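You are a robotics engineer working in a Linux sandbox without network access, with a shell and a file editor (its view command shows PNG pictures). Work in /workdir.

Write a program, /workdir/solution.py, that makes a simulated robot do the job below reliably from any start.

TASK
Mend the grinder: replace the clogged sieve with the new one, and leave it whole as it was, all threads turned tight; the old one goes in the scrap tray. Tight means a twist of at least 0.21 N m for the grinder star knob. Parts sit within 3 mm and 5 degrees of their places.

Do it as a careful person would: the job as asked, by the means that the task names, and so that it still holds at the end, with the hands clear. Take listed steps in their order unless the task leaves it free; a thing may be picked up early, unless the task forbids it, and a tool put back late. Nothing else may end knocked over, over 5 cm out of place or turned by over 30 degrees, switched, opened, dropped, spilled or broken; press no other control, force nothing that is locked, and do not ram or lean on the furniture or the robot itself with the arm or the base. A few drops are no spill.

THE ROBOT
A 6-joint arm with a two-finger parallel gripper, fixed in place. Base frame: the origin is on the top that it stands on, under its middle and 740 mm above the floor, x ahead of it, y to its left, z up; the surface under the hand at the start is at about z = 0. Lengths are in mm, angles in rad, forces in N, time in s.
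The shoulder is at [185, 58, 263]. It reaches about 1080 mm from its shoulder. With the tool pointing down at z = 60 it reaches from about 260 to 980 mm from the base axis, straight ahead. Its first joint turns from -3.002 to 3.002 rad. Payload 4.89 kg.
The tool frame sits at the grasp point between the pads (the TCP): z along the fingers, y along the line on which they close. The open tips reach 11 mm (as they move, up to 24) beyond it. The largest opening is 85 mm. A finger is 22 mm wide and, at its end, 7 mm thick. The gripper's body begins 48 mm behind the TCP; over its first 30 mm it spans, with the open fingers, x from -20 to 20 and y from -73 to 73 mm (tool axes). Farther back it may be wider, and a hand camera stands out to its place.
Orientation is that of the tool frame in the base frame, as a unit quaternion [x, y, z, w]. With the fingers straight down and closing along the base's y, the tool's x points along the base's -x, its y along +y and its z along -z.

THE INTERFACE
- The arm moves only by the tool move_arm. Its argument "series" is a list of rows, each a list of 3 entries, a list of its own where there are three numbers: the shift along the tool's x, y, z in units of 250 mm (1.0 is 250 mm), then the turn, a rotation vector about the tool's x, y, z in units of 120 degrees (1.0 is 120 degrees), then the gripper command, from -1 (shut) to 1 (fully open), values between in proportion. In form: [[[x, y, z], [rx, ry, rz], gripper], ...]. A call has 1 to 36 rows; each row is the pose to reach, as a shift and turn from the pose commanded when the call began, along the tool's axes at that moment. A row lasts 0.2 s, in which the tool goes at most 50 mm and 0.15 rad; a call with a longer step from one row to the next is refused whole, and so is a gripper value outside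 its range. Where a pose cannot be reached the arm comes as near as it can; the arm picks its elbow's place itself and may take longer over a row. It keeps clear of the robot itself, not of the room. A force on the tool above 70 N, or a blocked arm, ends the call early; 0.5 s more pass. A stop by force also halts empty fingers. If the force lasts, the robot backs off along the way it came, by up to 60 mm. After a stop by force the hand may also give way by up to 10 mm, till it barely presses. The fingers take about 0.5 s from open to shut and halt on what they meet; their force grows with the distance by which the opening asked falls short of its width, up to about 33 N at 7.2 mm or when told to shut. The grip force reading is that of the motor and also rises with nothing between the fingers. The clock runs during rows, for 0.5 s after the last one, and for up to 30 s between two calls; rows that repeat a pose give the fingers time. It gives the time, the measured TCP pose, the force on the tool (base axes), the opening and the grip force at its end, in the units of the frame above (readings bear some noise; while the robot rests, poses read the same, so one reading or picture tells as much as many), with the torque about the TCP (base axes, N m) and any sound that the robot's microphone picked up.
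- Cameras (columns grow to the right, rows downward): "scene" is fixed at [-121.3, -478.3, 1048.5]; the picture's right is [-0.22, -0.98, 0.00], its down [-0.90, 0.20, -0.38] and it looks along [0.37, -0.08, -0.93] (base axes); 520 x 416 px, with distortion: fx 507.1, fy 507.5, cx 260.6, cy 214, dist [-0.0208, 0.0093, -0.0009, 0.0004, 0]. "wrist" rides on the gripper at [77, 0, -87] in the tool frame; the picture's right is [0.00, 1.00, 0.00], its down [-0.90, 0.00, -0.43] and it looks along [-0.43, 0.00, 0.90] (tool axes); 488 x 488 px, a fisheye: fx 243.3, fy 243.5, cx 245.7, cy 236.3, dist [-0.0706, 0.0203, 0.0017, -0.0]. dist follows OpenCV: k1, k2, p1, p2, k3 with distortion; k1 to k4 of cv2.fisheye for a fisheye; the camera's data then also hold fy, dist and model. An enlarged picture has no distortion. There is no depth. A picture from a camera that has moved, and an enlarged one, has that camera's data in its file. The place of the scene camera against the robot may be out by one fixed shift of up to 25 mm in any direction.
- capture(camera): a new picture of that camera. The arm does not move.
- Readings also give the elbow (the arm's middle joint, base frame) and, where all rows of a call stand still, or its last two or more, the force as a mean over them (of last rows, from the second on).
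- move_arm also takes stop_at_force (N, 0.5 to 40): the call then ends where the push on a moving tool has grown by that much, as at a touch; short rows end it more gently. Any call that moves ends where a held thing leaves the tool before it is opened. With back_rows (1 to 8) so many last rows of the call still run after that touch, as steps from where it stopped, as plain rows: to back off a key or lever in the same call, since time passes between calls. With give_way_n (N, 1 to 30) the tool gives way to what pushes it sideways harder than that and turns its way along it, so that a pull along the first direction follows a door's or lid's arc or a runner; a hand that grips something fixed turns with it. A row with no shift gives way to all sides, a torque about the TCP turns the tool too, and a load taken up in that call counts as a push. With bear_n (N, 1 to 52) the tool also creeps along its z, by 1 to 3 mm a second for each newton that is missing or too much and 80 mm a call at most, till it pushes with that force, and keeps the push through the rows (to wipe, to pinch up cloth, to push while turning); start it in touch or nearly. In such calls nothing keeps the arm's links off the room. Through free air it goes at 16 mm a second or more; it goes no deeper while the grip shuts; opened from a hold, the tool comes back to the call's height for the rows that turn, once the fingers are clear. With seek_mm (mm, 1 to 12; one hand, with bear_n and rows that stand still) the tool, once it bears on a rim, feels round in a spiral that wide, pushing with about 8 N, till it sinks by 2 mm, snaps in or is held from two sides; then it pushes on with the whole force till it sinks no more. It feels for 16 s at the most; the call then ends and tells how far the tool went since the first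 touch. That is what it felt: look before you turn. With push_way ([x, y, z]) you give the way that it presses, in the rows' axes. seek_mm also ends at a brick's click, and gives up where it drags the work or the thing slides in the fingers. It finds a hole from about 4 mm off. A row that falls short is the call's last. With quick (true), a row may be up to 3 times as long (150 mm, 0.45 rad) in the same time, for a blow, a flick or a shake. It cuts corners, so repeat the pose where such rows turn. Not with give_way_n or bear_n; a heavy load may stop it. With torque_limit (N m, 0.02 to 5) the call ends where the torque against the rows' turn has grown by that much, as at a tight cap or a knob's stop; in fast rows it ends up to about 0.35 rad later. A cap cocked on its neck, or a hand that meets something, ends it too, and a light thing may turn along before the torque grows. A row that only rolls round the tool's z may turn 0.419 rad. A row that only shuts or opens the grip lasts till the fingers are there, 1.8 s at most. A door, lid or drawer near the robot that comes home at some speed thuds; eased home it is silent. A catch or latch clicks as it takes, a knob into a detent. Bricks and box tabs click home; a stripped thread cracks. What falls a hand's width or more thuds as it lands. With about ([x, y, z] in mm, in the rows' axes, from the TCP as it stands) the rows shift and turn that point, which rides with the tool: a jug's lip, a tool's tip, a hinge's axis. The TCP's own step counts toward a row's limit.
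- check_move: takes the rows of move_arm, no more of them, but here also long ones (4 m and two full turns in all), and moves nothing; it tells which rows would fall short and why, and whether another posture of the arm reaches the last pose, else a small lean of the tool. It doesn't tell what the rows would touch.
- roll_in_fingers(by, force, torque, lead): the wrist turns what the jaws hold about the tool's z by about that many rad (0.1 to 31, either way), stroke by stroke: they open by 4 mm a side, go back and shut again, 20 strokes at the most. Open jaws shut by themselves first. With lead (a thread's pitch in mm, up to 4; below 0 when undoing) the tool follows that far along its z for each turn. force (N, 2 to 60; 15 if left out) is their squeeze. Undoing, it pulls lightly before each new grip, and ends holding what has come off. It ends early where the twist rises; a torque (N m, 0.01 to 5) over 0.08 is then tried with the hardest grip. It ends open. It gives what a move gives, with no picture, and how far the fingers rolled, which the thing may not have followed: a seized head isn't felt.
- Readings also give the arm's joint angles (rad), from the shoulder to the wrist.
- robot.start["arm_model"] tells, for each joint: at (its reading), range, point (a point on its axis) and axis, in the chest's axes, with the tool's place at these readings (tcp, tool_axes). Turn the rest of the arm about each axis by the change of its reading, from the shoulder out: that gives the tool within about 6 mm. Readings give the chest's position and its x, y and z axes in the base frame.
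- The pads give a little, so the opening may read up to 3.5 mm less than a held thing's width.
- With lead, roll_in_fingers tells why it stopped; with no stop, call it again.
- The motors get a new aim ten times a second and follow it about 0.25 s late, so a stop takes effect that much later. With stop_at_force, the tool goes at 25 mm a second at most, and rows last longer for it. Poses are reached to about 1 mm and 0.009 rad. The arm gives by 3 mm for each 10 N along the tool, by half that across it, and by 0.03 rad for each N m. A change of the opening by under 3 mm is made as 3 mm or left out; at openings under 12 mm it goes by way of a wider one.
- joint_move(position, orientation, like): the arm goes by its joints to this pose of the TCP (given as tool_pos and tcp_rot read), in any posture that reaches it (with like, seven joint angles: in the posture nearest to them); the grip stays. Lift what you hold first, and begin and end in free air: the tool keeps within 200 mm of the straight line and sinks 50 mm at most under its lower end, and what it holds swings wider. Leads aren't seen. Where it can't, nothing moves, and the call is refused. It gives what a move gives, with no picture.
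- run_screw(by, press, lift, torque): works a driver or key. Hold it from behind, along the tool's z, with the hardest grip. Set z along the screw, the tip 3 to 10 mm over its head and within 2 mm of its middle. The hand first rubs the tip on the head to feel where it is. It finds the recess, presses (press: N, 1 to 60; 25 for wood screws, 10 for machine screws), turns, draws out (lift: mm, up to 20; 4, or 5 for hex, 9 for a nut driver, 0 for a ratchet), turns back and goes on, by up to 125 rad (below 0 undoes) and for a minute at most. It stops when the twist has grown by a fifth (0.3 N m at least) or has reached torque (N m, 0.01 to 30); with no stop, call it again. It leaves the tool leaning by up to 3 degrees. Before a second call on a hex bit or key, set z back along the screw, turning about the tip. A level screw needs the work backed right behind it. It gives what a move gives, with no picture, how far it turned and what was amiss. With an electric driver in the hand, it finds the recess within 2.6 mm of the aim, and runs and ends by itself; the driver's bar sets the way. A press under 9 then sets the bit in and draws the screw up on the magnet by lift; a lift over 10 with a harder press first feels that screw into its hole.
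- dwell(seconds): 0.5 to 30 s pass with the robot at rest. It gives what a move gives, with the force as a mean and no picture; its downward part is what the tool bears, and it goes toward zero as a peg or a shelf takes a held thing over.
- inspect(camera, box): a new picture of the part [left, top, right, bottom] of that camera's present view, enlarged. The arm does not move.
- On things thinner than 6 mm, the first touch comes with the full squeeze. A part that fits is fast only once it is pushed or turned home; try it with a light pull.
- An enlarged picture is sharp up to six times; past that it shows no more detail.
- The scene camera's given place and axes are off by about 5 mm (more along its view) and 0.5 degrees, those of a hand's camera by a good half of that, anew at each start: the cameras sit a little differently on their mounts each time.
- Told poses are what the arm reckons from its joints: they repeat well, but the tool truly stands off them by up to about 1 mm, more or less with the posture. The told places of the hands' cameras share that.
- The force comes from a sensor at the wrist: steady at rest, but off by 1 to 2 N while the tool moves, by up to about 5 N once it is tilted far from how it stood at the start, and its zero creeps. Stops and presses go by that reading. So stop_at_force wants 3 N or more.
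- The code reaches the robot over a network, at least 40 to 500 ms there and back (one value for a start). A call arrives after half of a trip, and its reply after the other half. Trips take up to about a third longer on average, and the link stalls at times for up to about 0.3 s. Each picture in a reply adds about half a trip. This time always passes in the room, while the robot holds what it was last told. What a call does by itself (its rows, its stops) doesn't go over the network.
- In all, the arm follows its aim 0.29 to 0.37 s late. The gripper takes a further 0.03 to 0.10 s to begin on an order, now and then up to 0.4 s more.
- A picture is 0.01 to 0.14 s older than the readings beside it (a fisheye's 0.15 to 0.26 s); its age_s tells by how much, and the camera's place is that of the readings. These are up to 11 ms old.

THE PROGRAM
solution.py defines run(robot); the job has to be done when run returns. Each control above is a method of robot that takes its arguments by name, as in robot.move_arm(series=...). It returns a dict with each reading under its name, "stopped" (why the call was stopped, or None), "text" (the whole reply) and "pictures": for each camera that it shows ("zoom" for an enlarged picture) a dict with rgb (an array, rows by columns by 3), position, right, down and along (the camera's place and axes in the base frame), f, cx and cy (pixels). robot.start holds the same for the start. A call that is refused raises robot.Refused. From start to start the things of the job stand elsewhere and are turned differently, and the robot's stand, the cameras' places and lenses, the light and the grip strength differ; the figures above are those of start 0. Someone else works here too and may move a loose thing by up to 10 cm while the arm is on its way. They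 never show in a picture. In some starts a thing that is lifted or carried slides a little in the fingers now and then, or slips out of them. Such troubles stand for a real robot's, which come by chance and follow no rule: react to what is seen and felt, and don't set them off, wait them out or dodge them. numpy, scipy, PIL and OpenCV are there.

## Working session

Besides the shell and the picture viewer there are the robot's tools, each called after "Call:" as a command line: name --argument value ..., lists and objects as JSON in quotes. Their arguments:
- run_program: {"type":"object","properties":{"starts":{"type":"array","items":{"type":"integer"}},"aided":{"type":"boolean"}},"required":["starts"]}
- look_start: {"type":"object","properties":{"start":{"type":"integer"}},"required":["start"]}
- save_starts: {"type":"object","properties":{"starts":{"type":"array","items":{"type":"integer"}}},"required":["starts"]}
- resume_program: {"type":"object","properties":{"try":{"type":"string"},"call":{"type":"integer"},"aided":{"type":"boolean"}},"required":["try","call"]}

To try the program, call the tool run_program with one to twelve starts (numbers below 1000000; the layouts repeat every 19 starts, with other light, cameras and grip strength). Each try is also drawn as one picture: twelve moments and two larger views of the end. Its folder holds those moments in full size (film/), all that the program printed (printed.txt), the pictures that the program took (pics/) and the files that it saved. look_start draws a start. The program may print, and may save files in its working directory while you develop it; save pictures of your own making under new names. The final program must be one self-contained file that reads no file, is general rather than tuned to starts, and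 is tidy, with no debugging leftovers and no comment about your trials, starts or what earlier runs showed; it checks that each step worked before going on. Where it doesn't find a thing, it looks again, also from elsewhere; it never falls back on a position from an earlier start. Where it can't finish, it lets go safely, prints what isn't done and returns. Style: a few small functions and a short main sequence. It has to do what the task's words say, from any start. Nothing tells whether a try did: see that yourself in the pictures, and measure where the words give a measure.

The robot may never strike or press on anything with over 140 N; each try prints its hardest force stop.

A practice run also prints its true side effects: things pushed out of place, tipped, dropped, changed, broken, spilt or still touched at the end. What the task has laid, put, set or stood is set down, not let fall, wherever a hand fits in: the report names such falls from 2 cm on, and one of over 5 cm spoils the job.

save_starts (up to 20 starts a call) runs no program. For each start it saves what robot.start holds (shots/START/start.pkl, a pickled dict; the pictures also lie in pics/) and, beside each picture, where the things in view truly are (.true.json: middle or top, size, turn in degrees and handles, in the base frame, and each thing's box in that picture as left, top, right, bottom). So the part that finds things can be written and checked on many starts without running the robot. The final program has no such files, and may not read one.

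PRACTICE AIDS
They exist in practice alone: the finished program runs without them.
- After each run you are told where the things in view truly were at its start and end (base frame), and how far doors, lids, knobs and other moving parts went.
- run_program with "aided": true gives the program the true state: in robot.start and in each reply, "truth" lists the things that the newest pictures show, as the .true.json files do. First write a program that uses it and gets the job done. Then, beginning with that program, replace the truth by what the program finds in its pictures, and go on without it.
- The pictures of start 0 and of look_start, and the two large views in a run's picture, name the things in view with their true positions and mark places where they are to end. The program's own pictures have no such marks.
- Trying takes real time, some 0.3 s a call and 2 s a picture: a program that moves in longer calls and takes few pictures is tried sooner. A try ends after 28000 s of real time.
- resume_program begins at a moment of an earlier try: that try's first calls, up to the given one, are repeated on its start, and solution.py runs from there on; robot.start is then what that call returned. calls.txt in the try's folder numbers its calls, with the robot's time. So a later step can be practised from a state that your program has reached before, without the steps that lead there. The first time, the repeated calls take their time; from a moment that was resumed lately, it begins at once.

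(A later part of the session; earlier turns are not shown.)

```bash
cd /workdir; ls; ls dev; ls runs | tail -30; wc -l dev/*.py; cat dev/b.sh; cat dev/hook.py; cat dev/inj.py; cat dev/ed.py
```

```text
__pycache__
dev
pics
runs
shots
solution.py
start0
M2.npy
a.png
b.png
b.sh
c.png
ed.py
hook.py
inj.py
lib0.py
lib1.py
m1.py
main.py
main_v1.py
models.py
mont.py
o1.py
o2.py
o3.py
o4.py
o5.py
o6.py
o7.py
sc_a.png
sc_b.png
t1.py
t2.py
t3.py
t4.py
t5.py
t6.py
u.py
vis.py
vm.py
wr_a.png
wr_b.png
x1.py
016_start1
016_start10
016_start13
016_start14
016_start15
016_start16
016_start17
016_start18
016_start3
016_start5
016_start7
017_start0
018_start0
019_start0
020_start12
020_start14
020_start3
020_start4
020_start6
020_start9
021_start0
021_start11
021_start13
021_start14
021_start15
021_start17
021_start2
021_start5
021_start7
021_start8
     9 dev/ed.py
    97 dev/hook.py
    42 dev/inj.py
    57 dev/lib0.py
    63 dev/lib1.py
    23 dev/m1.py
  1159 dev/main.py
   854 dev/main_v1.py
     8 dev/models.py
    11 dev/mont.py
    19 dev/o1.py
    46 dev/o2.py
    38 dev/o3.py
    15 dev/o4.py
    20 dev/o5.py
    16 dev/o6.py
    16 dev/o7.py
    36 dev/t1.py
    31 dev/t2.py
    29 dev/t3.py
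    18 dev/t4.py
    35 dev/t5.py
    20 dev/t6.py
    15 dev/u.py
   187 dev/vis.py
     8 dev/vm.py
    20 dev/x1.py
  2892 total
#!/bin/sh
cd /workdir/dev; cat main.py hook.py $1 > ../solution.py; python3 -m py_compile ../solution.py


# ================= dev hook =================
import pickle as _pk, time as _tm, functools as _ft, traceback as _tb
_L=open('log.txt','w'); _S={'d':0,'n':0,'t':0,'truth':None,'calls':0}
def _f(x):
    if isinstance(x,Part): return x.name+'@'+_f(x.pose)
    if x is None: return '-'
    if isinstance(x,np.ndarray):
        if x.shape==(4,4): return '<%.1f %.1f %.1f y%.1f l%.1f>'%(*x[:3,3],np.degrees(heading(x)),np.degrees(min(lean(x),np.pi-lean(x)) if abs(x[2,2])>0.9 else lean(x)))
        return str(np.round(x,3).tolist()) if x.size<13 else '..'
    if isinstance(x,(float,np.floating)): return '%.2f'%x
    if isinstance(x,View): return 'v%d'%getattr(x,'n',0)
    if isinstance(x,(list,tuple)): return '['+' '.join(_f(y) for y in x[:6])+']'
    if isinstance(x,(Job,Arm,Shape)): return ''
    return getattr(x,'__name__',None) or str(x)
def _w(s): _L.write('%7.1f %s%s\n'%(_S['t'],' '*_S['d'],s)); _L.flush()
def _wrap(fn,pre=True,skip=0):
    @_ft.wraps(fn)
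    def g(*a,**k):
        if pre: _w('> '+fn.__name__+' '+' '.join(_f(x) for x in a))
        _S['d']+=1
        try: r=fn(*a,**k)
        except (Mishap,Failure) as e:
            _S['d']-=1; _w('! %s %s: %s'%(fn.__name__,type(e).__name__,e))
            if not hasattr(e,'told'): e.told=1; print(int(_S['t']),'#%d'%_S['calls'],fn.__name__,str(e)[:60])
            raise
        _S['d']-=1
        if r is not None or not pre: _w('= '+fn.__name__+' '+('' if pre else ' '.join(_f(x) for x in a[:1]))+' -> '+_f(r))
        return r
    return g
for _n,_v in list(vars(Job).items()):
    if callable(_v) and _n[0]!='_' and _n not in('swing','grip_yaw','tool_for','holds','repeat','strokes','hover','look_round','lookouts','has_swing_room') and not isinstance(_v,staticmethod): setattr(Job,_n,_wrap(_v))
_q={'q':0}
def _quiet(fn):
    def g(*a,**k):
        _q['q']+=1; t=_tm.process_time()
        try: r=fn(*a,**k)
        finally: _q['q']-=1
        if not _q['q']: _w('= %s %s -> %s (%.0fs)'%(fn.__name__,_f(a[0]),_f(r),_tm.process_time()-t))
        return r
    return g
for _n in ('refine','calibrate','spot_tray','search','spot_lying','spot_changes','spot_grinder'): globals()[_n]=_quiet(globals()[_n])
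_rp=Job.repeat
def _repeat(s,step,part):
    b,a=s.bench,s.arm; _S['step']=_S.get('step',-1)+1
    if _S['step']<_S.get('skip',0): return
    if b.views and 'skip' not in _S:
        s.robot.dwell(seconds=0.5)
        _pk.dump(dict(step=_S['step'],b={k:getattr(b,k) for k in('grinder','axis','tray','places','bare')},views=[v.camera for v in b.views],parts=[(p.home,p.pose,p.yaw) for p in b.parts],
          a={k:getattr(a,k) for k in('aim','opening','pivot','offset','lens_pose','mount')},lens=a.lens.camera),open('state%d.pkl'%_S['calls'],'wb'))
        _w('STATE %d step %d %s %s'%(_S['calls'],_S['step'],step.__name__,part.name))
    return _rp(s,step,part)
Job.repeat=_repeat
def _restore(path):
    d=_pk.load(open(path,'rb')); _S['skip']=d['step']
    def init(s,robot):
        s.robot=robot; s.held=s.hold=None; a=s.arm=Arm.__new__(Arm); a.robot=robot; a.read(robot.dwell(seconds=0.5)); vars(a).update(d['a']); a.lens=View(d['lens'])
        b=s.bench=Bench(); vars(b).update(d['b']); b.views=[View(c,a.mount) for c in d['views']]
        for p,x in zip(b.parts,d["parts"]): p.home,p.pose,p.yaw=x
    Job.__init__=init
for _n in ('settle',):
    def _mk(fn):
        def g(s,goal,*a):
            c=_S['calls']; fn(s,goal,*a); _w('settle %d miss %s'%(_S['calls']-c,_f(np.round((goal-s.pose)[:3]@[0,0,a[0] if a else 0,1],1))))
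        return g
    setattr(Arm,_n,_mk(getattr(Arm,_n)))
_vi=View.__init__
def _init(s,picture,mount=np.zeros(6)):
    _vi(s,picture,mount)
    if _q['q']: return
    _S['n']+=1; s.n=_S['n']
    _pk.dump({'pictures':{'p':picture},'mount':mount,'truth':_S['truth'],'tool':_S.get('tool')},open('v%03d.pkl'%s.n,'wb'))
    if _S['truth'] and _S.get('tool') is not None:
        p=np.array(_S['tool'][0]); T=[t for t in _S['truth'] if 'centre' in t and t['name']!='leaflet']
        T.sort(key=lambda t:np.hypot(*(t['centre']-p)[:2])+0.3*abs(t['centre'][2]-p[2]))
        _w('view %d truth %s'%(s.n,[(t['name'][-7:],t['centre'],t['yaw'],t['tilt']) for t in T[:2]]))
View.__init__=_init
class _Spy:
    def __init__(s,r): s._r=r; s.start=r.start; s.Refused=r.Refused
    def __getattr__(s,n):
        def call(**k):
            r=getattr(s._r,n)(**k); _S['calls']+=1; _S['t']=r.get('clock',_S['t']); _S['truth']=r.get('truth')
            if 'tool_pos' in r:
                _S['tool']=(r['tool_pos'],r['tcp_rot']); o={a:b for a,b in k.items() if a!='series'}
                snd=[l for l in r['text'].split('\n') if 'sound' in l or 'heard' in l]
                if o or r['stopped'] or snd or n!='move_arm' or _S.get('w')!=round(r['gripper_width']/5):
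                    _w('#%d %s %s p%s F%s T%.2f w%.1f %s %s'%(_S['calls'],n[:4],o or '',r['tool_pos'],r['ft_force'],r['torque'][2],r['gripper_width'],(r['stopped'] or '')[:60],snd or ''))
                _S['w']=round(r['gripper_width']/5)
            return r
        return call
_run=run
def run(robot):
    t0=_tm.time()
    try: _run(_Spy(robot))
    except Exception: _w(_tb.format_exc()); print(_tb.format_exc()[-400:])
    print('end',_S['t'],'calls',_S['calls'],'real',int(_tm.time()-t0))

# ---- dev: test drops
import os as _os
_rng=np.random.default_rng(); _J={}
_ji=Job.__init__
def _jinit(s,r): _ji(s,r); _J['job']=s
Job.__init__=_jinit
_I={'n':-1,'first':int(_rng.integers(0,12)),'left':None,'seen':set()}
_pk0=Job.pick
def _pick(s,part):
    key=(part.name,bool(s.bench.old.pose[2,3]<30)); _I['left']=None
    if key not in _I['seen']:
        _I['seen'].add(key); _I['n']+=1
        if _I['n']>=_I['first']:
            d=apart(part.pose,part.home); d=d if d>10 else {KNOB:70,COVER:210,THROAT:160,SIEVE:260}[part.shape]
            _I['left']=_rng.uniform(8,d+part.home[2,3]+2*part.shape.socket+50)
    return _pk0(s,part)
Job.pick=_pick
_fo=Arm.follow
def _follow(s,way,**o):
    job=_J.get('job')
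    if job and job.held is not None and _I['left'] is not None and way[0][1]==0:
        prev=s.aim
        for i,(p,g) in enumerate(way):
            d=np.linalg.norm((p-prev)[:3,3])
            if d>_I['left']:
                op=job.held.shape.width+14; f=_I['left']/d; _I['left']=None
                if o: w=way[:i]+[(frame((p-prev)[:3,3]*f)@prev,0)]; w+=[(w[-1][0],op)]*2
                else: w=way[:i]+[(q,op) for q,_ in (way+way[-1:]*3)[i:i+3]]
                try: _fo(s,w,**o)
                except Mishap: pass
                s.aim=s.pose; s.robot.dwell(seconds=2); _fo(s,[(s.aim,s.opening)]*2); s.width=0
                if s.pose[2,3]-job.hold[2,3]>0: pass
                r=s.robot.capture(camera='wrist'); loc=lambda c:np.round((np.array(c)-job.bench.axis)@job.bench.grinder[:3,:3]).astype(int).tolist()
                T=[t for t in r.get('truth',[]) if 'centre' in t and job.held.name.split(' ')[-2 if job.held.shape is KNOB else -1 if job.held.shape is not SIEVE else 0] in t['name']]
                T=[t for t in T if not any(k is not job.held and k.shape is KNOB and np.linalg.norm(k.pose[:2,3]-t['centre'][:2])<6 for k in job.bench.parts)]
                m='DROP %s at %s -> %s'%(job.held.name,loc((s.pose@job.hold)[:3,3]),[(loc(t['centre']),t['tilt']) for t in T])
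                print(m); _w('#%d '%_S['calls']+m)
                e=Mishap('test drop'); e.told=1; raise e
            _I['left']-=d; prev=p
    return _fo(s,way,**o)
Arm.follow=_follow
class Ed:
    def __init__(s,f='/workdir/dev/main.py'): s.f=f; s.t=open(f).read()
    def __call__(s,a,b,n=1):
        assert s.t.count(a)==n,(s.t.count(a),a)
        s.t=s.t.replace(a,b)
    def block(s,a,z,b):
        assert s.t.count(a)==1,(s.t.count(a),a)
        i=s.t.index(a); j=s.t.index(z,i+len(a)); s.t=s.t[:i]+b+s.t[j:]
    def save(s): open(s.f,'w').write(s.t)
```

```bash
cd /workdir; sed -n 1,420p dev/main.py
```

```text
"""Mends the grain grinder: swaps its clogged sieve for the new one and closes it again.

Lengths are in mm and angles in rad. A pose is a 4x4 matrix in the base frame;
a part's origin is the middle of its underside.
"""
from contextlib import suppress
from dataclasses import dataclass

import cv2
import numpy as np
from scipy.ndimage import map_coordinates
from scipy.optimize import least_squares
from scipy.spatial import cKDTree
from scipy.spatial.transform import Rotation

UP = np.array([0.0, 0.0, 1.0])
TRIES = 6
SURVEY_Z = 330      # TCP height that clears everything on the bench
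TRAVEL_Z = 235      # TCP height that clears the whole grinder
CLEARANCE = 14      # between a carried part and what lies beneath it
WRIST_LIMIT = 3.0
STROKE = 0.4        # half the swing that the cover leaves the fingers round a knob
TIGHT = 0.32        # N m, well above the 0.21 asked for


class Mishap(Exception):
    """A step did not work, but may be tried again."""


class Failure(Exception):
    """The job cannot be finished."""


# ---------------------------------------------------------------- geometry

def wrap(angle):
    return (angle + np.pi) % (2 * np.pi) - np.pi


def unit(angle):
    return np.stack([np.cos(angle), np.sin(angle), np.zeros_like(angle)], -1)


def turn(rotvec):
    return Rotation.from_rotvec(rotvec).as_matrix()


def frame(origin, rotation=np.eye(3)):
    pose = np.eye(4)
    pose[:3, :3], pose[:3, 3] = rotation, origin
    return pose


def upright(origin, yaw=0.0):
    return frame(origin, turn(UP * yaw))


def downward(origin, yaw):
    """The tool pointing down, with its camera on the side of yaw."""
    return frame(origin, turn(UP * yaw) @ np.diag([1, -1, -1]))


def tilted(tool, angle, beyond=0.0):
    """The tool leant back from its camera's side, about a point that far beyond the TCP."""
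    return tool @ frame([0, 0, beyond], turn([0, angle, 0])) @ frame([0, 0, -beyond])


def raised(pose, height):
    return frame(UP * height) @ pose


def at_height(pose, z):
    return raised(pose, z - pose[2, 3])


def nudged(pose, step):
    """The pose shifted by step[:3] and turned by step[3:] about its origin, in base axes."""
    return frame(pose[:3, 3] + step[:3], turn(step[3:]) @ pose[:3, :3])


def leaning(toward, angle):
    """The turn that leans the vertical by this angle toward this direction."""
    return turn(angle * unit(toward + np.pi / 2))


def heading(pose):
    return np.arctan2(pose[1, 0], pose[0, 0])


def lean(pose):
    return np.arccos(np.clip(pose[2, 2], -1, 1))


def apart(a, b):
    """The level distance between two poses."""
    return np.linalg.norm(a[:2, 3] - b[:2, 3])


def within(points, pose, half):
    """Whether points lie over the rectangle of these half sides about the pose."""
    return (np.abs(((points - pose[:3, 3]) @ pose[:3, :3])[..., :2]) < half).all(-1)


def grid(middle, half, step):
    t = np.arange(-half, half + step / 2, step)
    x, y = np.meshgrid(t, t)
    return np.dstack([x, y, 0 * x]) + middle


# ---------------------------------------------------------------- the parts

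def rim(radius, z, face=1, wall=1, at=(0, 0), lobes=0.0, n=60):
    """A round edge between a level face (1 up, -1 down) and a wall (1 outer, -1 inner).

    Each point holds its place, the edge's direction and the normals of face and wall."""
    a = np.arange(n) * 2 * np.pi / n
    r = (radius + lobes * np.cos(5 * a))[:, None]
    along = r * unit(a + np.pi / 2) - 5 * lobes * np.sin(5 * a)[:, None] * unit(a)
    along /= np.linalg.norm(along, axis=1, keepdims=True)
    return np.stack([r * unit(a) + [*at, z], along, np.tile(UP * face, (n, 1)),
                     wall * np.cross(along, UP)], 1)


def rectangle(half_x, half_y, z):
    """The four upper edges of a box, in the form that rim gives."""
    return np.array([[(out + t * np.cross(UP, out)) * [half_x, half_y, 0] + UP * z,
                      np.cross(UP, out), UP, out]
                     for out in unit(np.arange(4) * np.pi / 2) for t in np.linspace(-0.97, 0.97, 22)])


def placed(edges, pose):
    edges = edges @ pose[:3, :3].T
    edges[:, 0] += pose[:3, 3]
    return edges


@dataclass(eq=False)
class Shape:
    edges: np.ndarray
    under: np.ndarray   # more edges, which show when it lies toppled
    radius: float
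    height: float
    grip: float     # TCP height above the underside
    width: float    # opening of the jaws that hold it
    socket: float   # how far it sinks into or onto its place
    match: float    # the least agreement with a close picture that shows it
    waist: tuple    # height and width at which it is taken when it lies toppled
    fold: int = 0   # its symmetry; 0 for a round part

    def turns(self, pose, count):
        """Evenly spread turns about its axis, within its symmetry."""
        angles = (np.arange(count) / count - 0.5) * 2 * np.pi / self.fold if self.fold else [0]
        return [pose[:3, :3] @ turn(UP * a) for a in angles]


@dataclass(eq=False)
class Part:
    name: str
    shape: Shape
    home: np.ndarray            # where it is put into the grinder
    pose: np.ndarray = None     # where it was last seen
    yaw: float = 0.0            # how the hand best stands to it
    before: list = None         # the survey from before it was picked up, till it stands again

    def point(self, height):
        """The point of its axis at this height above its underside."""
        return self.pose[:3] @ [0, 0, height, 1]


STUD_ANGLES = np.radians([210.0, 90.0, 330.0])
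STUDS = 70 * unit(STUD_ANGLES)
KNOB_TOP = np.concatenate([rim(14.2, 21, lobes=1.16), rim(2.9, 21, wall=-1, lobes=0.2, n=15)])
COVER_TOP = np.concatenate([rim(28, 93), rim(25.4, 93, wall=-1), rim(52, 44)])
EARS = np.concatenate([rim(r, 8, wall=wall, at=stud[:2], n=24)
                       for stud in STUDS for r, wall in ((12, 1), (3.3, -1))])
SIEVE_FOOT = np.concatenate([rim(28.4, 0, face=-1), rim(26.1, 0, face=-1, wall=-1)])
KNOB = Shape(np.concatenate([KNOB_TOP, rim(14.2, 8, face=-1, lobes=1.16)]), rim(8, 0, face=-1, n=30),
             radius=16, height=21, grip=29.5, width=30, socket=6, match=0.58, waist=(14.5, 30), fold=5)
COVER = Shape(np.concatenate([COVER_TOP, EARS]), rim(52, 0, face=-1),
              radius=82, height=93, grip=90, width=55.5, socket=20, match=0.3, waist=(90, 55.5), fold=3)
THROAT = Shape(np.concatenate([rim(29, 10), rim(29, 6, face=-1), rim(6.9, 28, wall=-1, n=40)]),
               rim(25, 0, face=-1),
               radius=29, height=28, grip=36.5, width=21.5, socket=6, match=0.75, waist=(8, 58))
SIEVE = Shape(np.concatenate([rim(28.4, 34), rim(26.1, 34, wall=-1), SIEVE_FOOT[::3]]),
              np.concatenate([SIEVE_FOOT[1::3], SIEVE_FOOT[2::3]]),
              radius=29, height=34, grip=35, width=57.5, socket=26, match=0.58, waist=(17, 57))
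PLATE_Z, EAR_Z, THROAT_Z, TRAY_Z = 82, 90, 110, 4
THREAD = 6          # how far a knob screws down
STROKE_Z = 124      # TCP height at which the fingers hold a knob all along its thread
BOX_HALF, BOX_Z = (95, 90), 70
BASE = np.concatenate([rectangle(*BOX_HALF, BOX_Z), rectangle(117, 12, 8), rim(31, 108), rim(15, 108),
                       *[rim(r, PLATE_Z) for r in (50, 67, 84)],
                       *[rim(3, 102, at=stud[:2], n=6) for stud in STUDS]])
TRAY = rectangle(60, 50, 28)
ROUND_GRINDER = np.concatenate([rim(84.2, PLATE_Z, n=90), placed(COVER_TOP, frame(UP * PLATE_Z))])
GRINDER = np.concatenate([ROUND_GRINDER] + [placed(KNOB_TOP, upright(stud + UP * EAR_Z, np.pi / 10))
                                            for stud in STUDS])


# ---------------------------------------------------------------- seeing

def sample(image, at):
    return cv2.remap(image, at.astype(np.float32), None, cv2.INTER_LINEAR)


class View:
    """A picture with its camera; mount is the camera's error, in its own axes."""

    def __init__(self, picture, mount=np.zeros(6)):
        self.camera = picture
        self.tone = cv2.GaussianBlur(np.log(picture["rgb"].astype(np.float32) + 15), (0, 0), 1.2)
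        gx, gy = self.slope = [cv2.Sobel(self.tone, -1, *d, scale=1 / 8) for d in ((1, 0), (0, 1))]
        xx, yy, xy = (gx * gx).mean(2), (gy * gy).mean(2), (gx * gy).mean(2)
        self.steepness = np.sqrt(xx + yy)
        self.grain = np.dstack([xx - yy, 2 * xy]) / (xx + yy + 0.012 ** 2)[..., None]
        self.remount(mount)

    def remount(self, mount):
        axes = np.array([self.camera[k] for k in ("right", "down", "along")])
        self.eye = self.camera["position"] + mount[:3] @ axes
        self.axes = turn(mount[3:]) @ axes

    def shrunk(self, scale):
        c = self.camera
        small = View({**c, "rgb": cv2.resize(c["rgb"], None, fx=scale, fy=scale, interpolation=cv2.INTER_AREA),
                      "f": c["f"] * scale, "fy": c.get("fy", c["f"]) * scale,
                      "cx": (c["cx"] + 0.5) * scale - 0.5, "cy": (c["cy"] + 0.5) * scale - 0.5})
        small.eye, small.axes = self.eye, self.axes
        return small

    def pixel(self, points):
        c = self.camera
        x, y, z = np.moveaxis((points - self.eye) @ self.axes.T, -1, 0)
        off = np.hypot(x, y) + 1e-9
        if c.get("model") == "fisheye":
            angle = np.arctan2(off, z)
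            spread = angle * np.polyval([*c["dist"][::-1], 1], angle ** 2)
        else:
            spread = off / np.maximum(z, 1e-3)
            spread *= np.polyval([*c.get("dist", [0, 0])[1::-1], 1], np.minimum(spread, 1) ** 2)
        return np.stack([c["f"] * spread * x / off + c["cx"],
                         c.get("fy", c["f"]) * spread * y / off + c["cy"]], -1)

    def shows(self, points):
        at = self.pixel(points)
        return ((at > 0) & (at < self.tone.shape[1::-1])).all(-1)

    def facing(self, edges, points):
        """Whether the face or the wall at each edge point looks toward the camera."""
        sight = self.eye - points
        return ((sight * edges[:, 2]).sum(-1) > 0) | ((sight * edges[:, 3]).sum(-1) > 0)

    def trace(self, edges, points):
        """Where edge points lie in the picture, and the edge's normals there."""
        at = self.pixel(points)
        way = self.pixel(points + edges[:, 1] / 2) - at
        return at, way[..., ::-1] * [1, -1] / (np.linalg.norm(way, axis=-1, keepdims=True) + 1e-9)


def agreement(view, edges, shifts=np.zeros((1, 3))):
    """How well the picture's edges run along the model's (-1 to 1), for each shift of the model."""
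    scores = []
    for chunk in np.array_split(shifts, 1 + len(shifts) // 2000):
        points = edges[:, 0] + chunk[:, None]
        at, normal = view.trace(edges, points)
        grain, (nx, ny) = sample(view.grain, at), np.moveaxis(normal, -1, 0)
        along = grain[..., 0] * (nx * nx - ny * ny) + grain[..., 1] * 2 * nx * ny
        scores.append(np.average(along, 1, view.facing(edges, points) + 1e-9))
    return np.concatenate(scores)


def peaks(scores, places, spacing, count):
    """The indices of the best few places that lie this far apart."""
    for _ in range(count):
        best = scores.argmax()
        yield best
        scores = np.where(np.linalg.norm((places - places[best])[:, :2], axis=1) < spacing, -1, scores)


def search(views, edges, places, turns=(np.eye(3),), count=1):
    """The best few (score, pose) of the model among these places and turns."""
    places = places.reshape(-1, 3)
    places = places[np.any([view.shows(places) for view in views], 0)]
    if not len(places):
        return []
    scores = np.array([np.mean([agreement(view, placed(edges, frame(0, t)), places) for view in views], 0)
                       for t in turns])
    return [(scores[:, i].max(), frame(places[i], turns[scores[:, i].argmax()]))
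            for i in peaks(scores.max(0), places, 15, count)]


def snap(view, edges, pose, reach):
    """Pairs the model's edge points with picture edges within reach; gives their misfit(pose)."""
    world = placed(edges, pose)
    seen = view.facing(world, world[:, 0])
    edges, world = edges[seen], world[seen]
    at, normal = view.trace(world, world[:, 0])
    scale = view.camera["f"] / np.linalg.norm(world[:, 0] - view.eye, axis=1)
    steps = np.linspace(-1, 1, 41)
    line = at[:, None] + np.outer(np.maximum(reach * scale, 2), steps)[..., None] * normal[:, None]
    across = sum(sample(g, line) * normal[:, None, k, None] for k, g in enumerate(view.slope))
    strength = np.sqrt((across ** 2).mean(2))
    inner = strength[:, 1:-1]
    crests = inner * (inner > strength[:, :-2]) * (inner >= strength[:, 2:])
    pick = np.arange(len(at)), np.argmax(np.sqrt(crests) * np.exp(-steps[1:-1] ** 2), 1)
    found = line[:, 1:-1][pick]
    weight = crests[pick] ** 2 / (crests[pick] ** 2 + 0.012 ** 2) / scale
    return lambda pose: weight * ((view.pixel(placed(edges, pose)[:, 0]) - found) * normal).sum(1)


def solve(misfit, start, reach):
    """Robust least squares on unknowns that are scaled by their prior spread."""
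    return least_squares(lambda x: np.concatenate([*misfit(x), 0.2 * reach * x]), start,
                         loss="cauchy", f_scale=0.25 * reach, max_nfev=15).x


def refine(views, edges, pose, slack, coarseness=1.0):
    """The (score, pose) that fits best nearby; slack is the spread of 3 shifts and 3 turns."""
    step = np.zeros(6)
    for reach in coarseness * np.array([2.0, 1.4, 1.0, 0.7, 0.6]):
        pairs = [snap(view, edges, nudged(pose, step * slack), reach) for view in views]
        step = solve(lambda x: [misfit(nudged(pose, x * slack)) for misfit in pairs], step, reach)
    pose = nudged(pose, step * slack)
    return np.mean([agreement(view, placed(edges, pose)) for view in views]), pose


def spot_lying(views, shape, middle, heights, yaw):
    """The (score, pose) of a part that lies any way up, with its middle near here at these heights."""
    step, centred = 1.2 + shape.radius / 14, frame(-UP * shape.height / 2)
    edges = placed(np.concatenate([shape.edges, shape.under]), centred)
    coarse = [view.shrunk(1.6 / step * np.linalg.norm(middle - view.eye) / view.camera["f"]) for view in views]
    places = np.array([grid([*middle[:2], z], 6 * step, step) for z in np.arange(*heights, 1.5 * step)])
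    tilts = [leaning(2.4 * i, np.arccos(1 - i / 80)) @ turn(UP * yaw) for i in range(161)]
    guesses = [search(coarse, edges[::4], places, [tilt])[0] for tilt in tilts]
    fits, slack = [], np.array([3, 3, 3, 0.15, 0.15, 0.15])
    for _, pose in sorted(guesses, key=lambda match: -match[0])[:16]:
        _, pose = refine(coarse, edges, pose, slack, step)
        _, pose = search(views, edges, pose[:3, 3], shape.turns(pose, 12))[0]
        fits.append(refine(views, edges, pose, slack))
    score, pose = max(fits, key=lambda match: match[0])
    return score, pose @ centred


def spot_changes(before, after, places, size, count):
    """The few places that look most changed between two sets of views from the same poses."""
    change = 0
    for old, new in zip(before, after):
        differs = np.abs(new.tone - old.tone).max(2) - 1.5 * np.minimum(old.steepness, new.steepness)
        differs = cv2.GaussianBlur(np.clip(differs - 0.05, 0, 0.2), (0, 0), size / 3)
        change += np.sqrt(map_coordinates(differs, new.pixel(places).T[::-1], order=1))
    return [places[i] for i in peaks(change, places, 2 * size, count) if change[i] > 0.2]


def spot_grinder(view, places):
    """Likely poses of the whole grinder in one picture, the best first."""
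    outline = np.concatenate([GRINDER[::3], rectangle(*BOX_HALF, BOX_Z - 5)])
    turns = [turn(UP * a) for a in np.radians(np.arange(0, 360, 5))]
    found = [match for _, pose in search([view], ROUND_GRINDER[::3], places, count=10)
             for match in search([view], outline, grid(pose[:3, 3], 6, 2), turns)]
    return sorted(found, key=lambda match: -match[0])


def calibrate(views, rough):
    """Fits the grinder's pose and the hand camera's mount error to views from all round."""
    spread = np.array([3, 3, 5, 0.006, 0.006, 0.006, 10, 10, 0, 0, 0, 0.05])

    def grinder(x):
        for view in views:
            view.remount((x * spread)[:6])
        return nudged(rough, (x * spread)[6:])

    def misfit(x):
        pose = grinder(x)
        return [pair(pose) for pair in pairs]

    near = np.array([grid(rough[:3, 3] + UP * z, 14, 1.4) for z in range(-12, 13, 4)])
    poses = [search([view], GRINDER[::3], near, [rough[:3, :3]])[0][1] for view in views]
    x = np.zeros(len(spread))
    for reach in (4.0, 3.0, 2.0, 1.4, 1.0, 0.7, 0.6):
        pairs = [snap(view, GRINDER, pose, reach) for view, pose in zip(views, poses)]
        x = solve(misfit, x, reach)
        poses = [grinder(x)] * len(views)
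    score = np.mean([agreement(view, placed(GRINDER, poses[0])) for view in views])
    return score, poses[0], (x * spread)[:6]


def spot_tray(view, middle):
    """The pose of the red tray, its x along the long side, if the picture shows all of it."""
    places = grid([*middle[:2], 26], 500, 2)
    tone = sample(view.tone, view.pixel(places))
    red = np.uint8(tone[..., 0] - tone[..., 1:].max(2) > 0.55)
    for outline in cv2.findContours(red, cv2.RETR_EXTERNAL, cv2.CHAIN_APPROX_SIMPLE)[0]:
        corners = np.float32(places[outline[:, 0, 1], outline[:, 0, 0], :2])
        centre, size, degrees = cv2.minAreaRect(corners)
        if 108 < max(size) < 150 and 88 < min(size) < 130:
            return upright([*centre, 0], np.radians(degrees + 90 * (size[1] > size[0])))
    return None


def bare_bench(view, places, middle):
    """Which of these points of the bench the picture shows as plain bench top."""
    at = view.pixel(places)
    tone = cv2.blur(sample(view.tone, at), (3, 3))
    around = (np.abs(np.linalg.norm(places - middle, axis=2) - 200) < 50) & view.shows(places)
    shade = tone - np.median(tone[around], 0)
    light = shade.mean(2)
    hue = np.linalg.norm(shade - light[..., None], axis=2)
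    plain = (hue < 0.04) & (light > -0.7) & (sample(view.steepness, at) < 0.025)
    _, patch, stats, _ = cv2.connectedComponentsWithStats(np.uint8(plain), connectivity=4)
    return plain & (stats[patch, cv2.CC_STAT_AREA] > 600)


# ---------------------------------------------------------------- the arm

class Arm:
    """Moves by absolute poses; aim is the pose last commanded, pose the one measured."""

    def __init__(self, robot):
        self.robot, start = robot, robot.start
        self.read(start)
```

```bash
cd /workdir; sed -n 420,800p dev/main.py
```

```text
        self.read(start)
        self.aim, self.opening = self.pose, 85
        model = start["arm_model"]
        self.pivot = np.add(start["chest position"], model["point"][0])
        self.offset = np.subtract(model["tcp"], model["point"][0]) @ model["axis"][1]
        self.lens, self.lens_pose = View(start["pictures"]["wrist"]), self.pose
        self.mount = np.zeros(6)

    def read(self, reply):
        self.pose = frame(reply["tool_pos"], Rotation.from_quat(reply["tcp_rot"]).as_matrix())
        self.lift, self.twist = reply["ft_force"][2], reply["torque"][2]
        self.width = reply["gripper_width"]

    def azimuth(self, place):
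        x, y, _ = place - self.pivot
        return np.arctan2(y, x) - np.arcsin(min(1, self.offset / np.hypot(x, y)))

    def wrist(self, place, yaw):
        """The last joint's angle with the tool pointing down; 0 turns the camera to the base."""
        return wrap(self.azimuth(place) + np.pi - yaw)

    def within_limit(self, place, yaw):
        wrist = self.wrist(place, yaw)
        return yaw + wrist - np.clip(wrist, -WRIST_LIMIT, WRIST_LIMIT)

    def above(self, place, z, wrist=0.0):
        return downward([*place[:2], z], self.azimuth(place) + np.pi - wrist)

    def line(self, start, goal, step=45, arc=0.14):
        """The poses of a straight move, turning the way that the wrist can."""
        a, b = start[:3, 3], goal[:3, 3]
        swing = wrap(self.azimuth(b) - self.azimuth(a))
        swing += self.wrist(a, heading(start)) - self.wrist(b, heading(goal))
        if abs(wrap(swing)) < 0.05 and np.linalg.norm(b - a) < 10:
            swing = wrap(swing)
        rest = Rotation.from_matrix((turn(UP * swing) @ start[:3, :3]).T @ goal[:3, :3]).as_rotvec()
        n = 1 + int(max(np.linalg.norm(b - a) / step, (abs(swing) + np.linalg.norm(rest)) / arc))
        return [frame(a + (b - a) * f, turn(UP * swing * f) @ start[:3, :3] @ turn(rest * f))
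                for f in np.arange(1, n + 1) / n]

    def row(self, pose, opening):
        step = np.linalg.inv(self.aim) @ pose
        twist = Rotation.from_matrix(step[:3, :3]).as_rotvec()
        return [list(step[:3, 3] / 250), list(twist / np.radians(120)), opening / 42.5 - 1]

    def follow(self, way, **options):
        """Runs through (pose, opening) pairs; True if a touch or twist asked for ended it."""
        for i in range(0, len(way), 36):
            start, part = self.aim, way[i:i + 36]
            reply = self.robot.move_arm(series=[self.row(*step) for step in part], **options)
            self.read(reply)
            self.aim, self.opening = part[-1]
            stopped = reply["stopped"] or ""
            if "on the row's line" in stopped:
                run = self.aim[:3, 3] - start[:3, 3]
                rest = (self.pose - self.aim)[:3, 3] @ run / (run @ run + 1e-9)
                self.aim = frame(rest * run) @ self.aim
            elif stopped or np.linalg.norm((self.pose - self.aim)[:3, 3]) > 12:
                self.aim = self.pose
                if "torque grew" not in stopped:
                    raise Mishap(stopped or "a pose is out of reach")
            if stopped:
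                return True
        return False

    def go(self, *goals, **options):
        way = [pose for a, b in zip([self.aim, *goals], goals) for pose in self.line(a, b)]
        return self.follow([(pose, self.opening) for pose in way + way[-1:]], **options)

    def feel(self, height, force):
        """Goes straight up or down, slowly; True if it met that force on the way."""
        return self.go(raised(self.aim, height), stop_at_force=force)

    def seek(self):
        """Bears down lightly and feels round in a small spiral for a hole."""
        self.follow([(self.aim, self.opening)] * 2, bear_n=8, seek_mm=4)
        self.aim = frame(self.pose[:3, 3], self.aim[:3, :3])

    def jaws(self, opening):
        self.follow([(self.aim, opening)] * 2)

    def loosen(self):
        self.jaws(min(self.width + 8, 85))

    def hop(self, goal, z):
        """Goes to the goal by way of the height z."""
        z = max(z, goal[2, 3], self.aim[2, 3])
        self.go(at_height(self.aim, z))
        self.aim = frame(self.pose[:3, 3], self.aim[:3, :3])
        self.go(at_height(goal, z))
        self.go(goal)

    def settle(self, goal, below=0.0):
        """Corrects the aim till the point that far below the TCP measures on its goal."""
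        for _ in range(5):
            miss = (goal - self.pose)[:3] @ [0, 0, below, 1]
            swing = wrap(heading(goal) - heading(self.pose))
            if np.linalg.norm(miss[:2]) < 0.45 and abs(miss[2]) < 1 and abs(swing) < 0.005:
                return
            self.go(nudged(self.aim, np.r_[miss, UP * swing] * 0.8))

    def reaches(self, *goals):
        way = [pose for a, b in zip([self.aim, *goals], goals) for pose in self.line(a, b, 200, 1.0)]
        reply = self.robot.check_move(series=[self.row(pose, self.opening) for pose in way[:36]])
        return "fall short" not in reply["text"]

    def transit(self, goal):
        """Goes to a pose high above the bench, by the joints where a straight line is barred."""
        z = max(goal[2, 3], self.aim[2, 3])
        if not self.reaches(*self.line(at_height(self.aim, z), at_height(goal, z), 60, 0.3)):
            self.go(at_height(self.aim, z))
            quaternion = Rotation.from_matrix(goal[:3, :3]).as_quat()
            self.read(self.robot.joint_move(position=[*goal[:2, 3], z + 70], orientation=list(quaternion)))
            self.aim = self.pose
        self.hop(goal, z)

    def look(self):
        return View(self.robot.capture(camera="wrist")["pictures"]["wrist"], self.mount)

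    def zoom(self, point, radius):
        """An enlarged picture of the ball of this radius about the point."""
        self.lens.remount(self.mount)
        point = (self.lens_pose @ np.linalg.inv(self.pose) @ [*point, 1])[:3]
        half = max(41, radius * self.lens.camera["f"] / np.linalg.norm(point - self.lens.eye))
        size = np.array(self.lens.tone.shape[1::-1])
        middle = np.clip(self.lens.pixel(point), 20, size - 20)
        box = [*np.maximum(middle - half, 0), *np.minimum(middle + half, size)]
        reply = self.robot.inspect(camera="wrist", box=[int(b) for b in box])
        return View(reply["pictures"]["zoom"], self.mount)


# ---------------------------------------------------------------- the bench

def hand(opening):
    """Boxes round fingers, links, knuckles and camera: middle x, half x, half y, depth below the TCP."""
    return np.array([[0, 11, opening / 2 + 10, 24], [0, 20, opening / 2 + 32, -10],
                     [0, 20, 73, -45], [30, 78, 45, -68]])


def gaps(points, tool, opening):
    """For each box of the hand and each point: the level gap, and the TCP height that clears it."""
    x, y, z = ((points - tool[:3, 3] * [1, 1, 0]) @ turn(UP * heading(tool))).T
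    middle, half_x, half_y, depth = hand(opening).T[..., None]
    return np.maximum(np.abs(x - middle) - half_x, np.abs(y) - half_y), z + depth


def room(points, tool, opening):
    """How far the hand stands from the nearest of these points, up to 20 mm."""
    gap, height = gaps(points, tool, opening)
    return gap[height > tool[2, 3]].min(initial=20)


def headroom(points, tool, opening, radius=0, hang=0):
    """The least TCP height at which the hand, and a thing hanging in it, clear these points."""
    gap, height = gaps(points, tool, opening)
    beneath = np.linalg.norm(points[:, :2] - tool[:2, 3], axis=1) < radius + 6
    return max(height[gap < 6].max(initial=0), points[beneath, 2].max(initial=0) + hang)


class Bench:
    """What stands where: the grinder, its parts, the tray and whatever else is not bare bench."""

    def __init__(self):
        self.knobs = [Part(f"star knob {i + 1}", KNOB, frame(stud + UP * (EAR_Z + THREAD)))
                      for i, stud in enumerate(STUDS)]
        self.cover = Part("cover", COVER, frame(UP * PLATE_Z))
        self.throat = Part("feed throat", THROAT, frame(UP * THROAT_Z))
        self.old = Part("clogged sieve", SIEVE, frame(UP * PLATE_Z))
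        self.new = Part("new sieve", SIEVE, frame(UP * PLATE_Z))
        self.parts = [*self.knobs, self.cover, self.throat, self.old, self.new]
        self.grinder = self.axis = self.tray = self.places = self.bare = self.views = None

    def set_grinder(self, grinder, yaw):
        self.grinder, self.axis = grinder, grinder[:3, 3]
        self.places = grid(self.axis, 500, 5)
        for part in self.parts:
            part.pose = part.home = grinder @ part.home
            part.yaw = yaw
        for knob, angle in zip(self.knobs, STUD_ANGLES):
            knob.pose, knob.yaw = raised(knob.home, -THREAD), heading(grinder) + angle

    def chart(self, views):
        self.views = views
        self.bare = np.any([bare_bench(view, self.places, self.axis) for view in views], 0)
        trays = [tray for view in views if (tray := spot_tray(view, self.axis)) is not None]
        if trays and (self.tray is None or apart(self.tray, trays[0]) > 15):
            self.tray = trays[0]

    def known(self, skip=None):
        things = [(BASE, self.grinder), (TRAY, self.tray)]
        things += [(part.shape.edges, part.pose) for part in self.parts if part is not skip]
        return np.concatenate([placed(edges, pose)[:, 0] for edges, pose in things if pose is not None])

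    def obstacles(self, skip=None):
        """Points on the tops of things; what is unknown is taken as tall if it is large and far out."""
        strange = ~self.bare & (cKDTree(self.known()[:, :2]).query(self.places[..., :2])[0] > 35)
        _, patch, stats, _ = cv2.connectedComponentsWithStats(np.uint8(strange))
        height = np.minimum(7 * np.sqrt(stats[patch, cv2.CC_STAT_AREA]),
                            2.5 * (np.linalg.norm(self.places - self.axis, axis=2) - 110))
        return np.concatenate([self.known(skip), (self.places + UP * height[..., None])[strange]])

    def free_places(self, part, near):
        """Places with room for the part, off the ways of the sieves, the nearest first."""
        ends = [pose[:3, 3] for pose in (self.tray, self.new.pose) if pose is not None]
        taken = np.concatenate([self.obstacles(part), *np.linspace(self.axis, ends, 30)])
        places = self.places[::2, ::2].reshape(-1, 3)
        places = places[cKDTree(taken[:, :2]).query(places[:, :2])[0] > part.shape.radius + 28]
        return places[np.argsort(np.linalg.norm(places - near[:3, 3], axis=1))]

    def hiding_places(self, part):
        """Where a lost part may stand: on the bench, in the tray or on the grinder."""
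        places = grid(self.axis, 450, 3).reshape(-1, 3)
        to_bare, to_clutter = (cKDTree(self.places[mask]).query(places)[0] for mask in (self.bare, ~self.bare))
        on_box = within(places, self.grinder, BOX_HALF)
        found = [places[~on_box & (np.maximum(to_bare, to_clutter) < part.shape.radius + 20)]]
        found += [places[on_box] + UP * z for z in (BOX_Z, PLATE_Z, EAR_Z + 3, THROAT_Z)]
        if self.tray is not None:
            found.append(places[within(places, self.tray, (50, 40))] + UP * TRAY_Z)
        found = np.concatenate(found)
        return found[self.vacant(part, found)]

    def vacant(self, part, places):
        """Whether no other part is known to stand at these places."""
        return cKDTree([other.pose[:3, 3] for other in self.parts if other is not part]).query(places)[0] > 22

    def is_home(self, part):
        return apart(part.pose, part.home) < 3 and part.pose[2, 3] < part.home[2, 3] + 3 and lean(part.pose) < 0.1

    def is_scrapped(self, part):
        middle = part.point(part.shape.height / 2)
        return within(middle, self.tray, (42, 32)) and middle[2] < TRAY_Z + part.shape.radius + 2


# ---------------------------------------------------------------- the job

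class Job:
    def __init__(self, robot):
        self.robot, self.arm, self.bench = robot, Arm(robot), Bench()
        self.held = self.hold = None    # the part in the fingers and its pose in the tool frame

    # Finding things

    def sight_grinder(self):
        """Finds the grinder roughly, by the scene camera and then from right above."""
        arm = self.arm
        places = grid(0, 950, 5)
        places = places[np.abs(np.linalg.norm(places, axis=2) - 625) < 325]
        ahead = arm.pose[:3, 3] * [1, 1, 0]
        for swing in (0, 0.5, -0.5, 1.0, -1.0):
            scene = View(self.robot.capture(camera="scene")["pictures"]["scene"])
            matches = spot_grinder(scene, places)[:1] + spot_grinder(arm.look(), places)[:1]
            for score, pose in sorted(matches, key=lambda match: -match[0]):
                if score > 0.35:
                    arm.transit(arm.above(pose[:3, 3], SURVEY_Z))
                    score, pose = spot_grinder(arm.look(), grid(pose[:3, 3], 120, 4))[0]
                    if score > 0.42:
                        return pose
            arm.transit(arm.above(turn(UP * swing) @ ahead, SURVEY_Z + 100))
        raise Failure("the grinder was not found")

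    def measure(self, _):
        """Looks at the grinder from the side of each knob, which also calibrates the hand camera."""
        arm, rough, views = self.arm, self.sight_grinder(), []
        axis, angles = rough[:3, 3], STUD_ANGLES + heading(rough)
        for angle in sorted(angles, key=lambda a: arm.wrist(axis, a)):
            knob = axis + 70 * unit(angle)
            yaw = np.mean(self.swing(knob, angle))
            arm.hop(downward(axis + UP * TRAVEL_Z, arm.within_limit(axis, yaw)), TRAVEL_Z)
            views.append(arm.zoom(axis + UP * 110, 105))
            arm.hop(downward(knob + UP * 160, yaw), TRAVEL_Z)
            views.append(arm.zoom(knob + UP * 110, 45))
        score, grinder, mount = calibrate(views, rough)
        if score < 0.35:
            raise Mishap("the grinder could not be measured")
        arm.mount = mount
        self.bench.set_grinder(grinder, min(angles, key=lambda a: abs(arm.wrist(axis, a))))

    def survey(self):
        """Looks round from above the grinder and charts the bench."""
        arm, views = self.arm, {}
        for wrist in np.copysign(2.1, arm.wrist(arm.aim[:3, 3], heading(arm.aim))) * np.array([1, 0, -1]):
            arm.hop(arm.above(self.bench.axis, SURVEY_Z, wrist), SURVEY_Z)
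            views[wrist] = arm.look()
        self.bench.chart([views[wrist] for wrist in sorted(views)])

    def hover(self, goal):
        """Goes to this pose, or above what stands there; False if the way is barred."""
        arm, obstacles = self.arm, self.bench.obstacles()
        way = arm.line(arm.aim, goal, 10)
        clear = [headroom(obstacles, pose, arm.opening) + 15 for pose in way]
        goal = at_height(goal, max(goal[2, 3], clear[-1]))
        z = max(*clear, arm.aim[2, 3], goal[2, 3], TRAVEL_Z if len(way) > 6 else 0)
        if z > SURVEY_Z + 20 or not arm.reaches(at_height(arm.aim, z), at_height(goal, z), goal):
            return False
        arm.hop(goal, z)
        return True

    def look_round(self, place, z, look):
        """Pictures from all sides that the hand gets to, above a place."""
        return [look() for wrist in (2.1, 0, -2.1) if self.hover(self.arm.above(place, z, wrist))]

    def examine(self, part):
        """Looks closely where the part last stood; True if it is there, with its pose renewed."""
        shape, place = part.shape, part.pose[:3, 3]
        if lean(part.pose) > 0.1 or not self.hover(
                downward(place + UP * (shape.grip + 60), self.grip_yaw(part, part.pose))):
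            return False
        view = self.arm.zoom(place + UP * shape.height * 0.6, shape.radius + 28)
        turns = shape.turns(part.pose, 12 if shape is KNOB else 24)
        _, pose = search([view], shape.edges[::2], grid(place, 12, 0.8), turns)[0]
        score, pose = refine([view], shape.edges, pose, np.array([2, 2, 1, 0, 0, 0.1 * bool(shape.fold)]))
        if score < shape.match:
            return False
        part.pose = pose
        return True

    def scrutinize(self, part, middle, yaw):
        """Looks at a place from all sides; True if the part lies there, any way up."""
        shape = part.shape
        views = self.look_round(middle, middle[2] + shape.height + 90,
                                lambda: self.arm.zoom(middle, 1.4 * shape.radius + 25))
        if len(views) < 2:
            return False
        low, span = (BOX_Z, 50) if within(middle, self.bench.grinder, BOX_HALF) else (0, shape.radius / 2 + 6)
        score, pose = spot_lying(views, shape, middle, low + shape.height / 2 + np.array([-1, span]), yaw)
        if score < 0.6 * shape.match or not self.bench.vacant(part, pose[:3, 3]):
            return False
        if shape is SIEVE and pose[:3, 2] @ (UP - 0.3 * unit(self.arm.azimuth(middle))) < 0:
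            pose = pose @ downward(UP * shape.height, 0)
        part.pose = pose if lean(pose) > 0.1 else upright(pose[:3, 3], heading(pose))
        if self.examine(part):
            part.before = None
        return lean(pose) > 0.1 or part.before is None

    def lookouts(self, last):
        """Sets of views in which to search: from above the grinder, the last place and the bench around."""
        yield self.bench.views
        for place in (last, *(self.bench.axis + 250 * unit(np.arange(6) * np.pi / 3))):
            yield self.look_round(place, SURVEY_Z, self.arm.look)

    def hunt(self, part):
        """Searches for a part that is not where it was last seen."""
        bench, shape, last = self.bench, part.shape, part.pose
        self.survey()
        places, half = bench.hiding_places(part), UP * shape.height / 2
        if part.before:
            leads = spot_changes(part.before, bench.views, places + half, shape.radius, 3)
            if any(self.scrutinize(part, middle, heading(last)) for middle in (*leads, part.point(half[2]))):
                return
        turns = shape.turns(upright(0, heading(last)), 4 if shape is KNOB else 12)
        for views in filter(None, self.lookouts(last[:3, 3])):
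            for score, pose in search(views, shape.edges[::3], places, turns, 3):
                part.pose = pose
                if score > 0.25 and self.examine(part):
                    return
            part.pose = last
        raise Failure(f"the {part.name} was not found")

    def locate(self, part):
        if part.before or not self.examine(part):
            self.hunt(part)

    # Choosing grips and places

    def swing(self, place, outward):
        """The least and greatest yaw of a stroke on the knob at this place."""
        wrist = self.arm.wrist(place, outward)
        return outward + max(-STROKE, wrist - WRIST_LIMIT), outward + min(STROKE, wrist + WRIST_LIMIT)

    def grip_yaw(self, part, pose):
        """The yaw, near the one that suits the part, that leaves the hand room at this pose."""
        arm, place = self.arm, pose[:3, 3] + UP * part.shape.grip
        if apart(pose, part.home) < 5:
            return np.mean(self.swing(place, part.yaw))
        near = self.bench.obstacles(part)
        near = near[np.linalg.norm(near[:, :2] - place[:2], axis=1) < 150]
        yaws = [arm.within_limit(place, part.yaw + a) for a in np.radians(np.arange(-180, 180, 10))]
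        usual = arm.wrist(part.home[:3, 3], self.grip_yaw(part, part.home))
        return max(yaws, key=lambda yaw: room(near, downward(place, yaw), part.shape.width + 17)
                   - 2 * abs(wrap(yaw - part.yaw)) - abs(arm.wrist(place, yaw) - usual))
```

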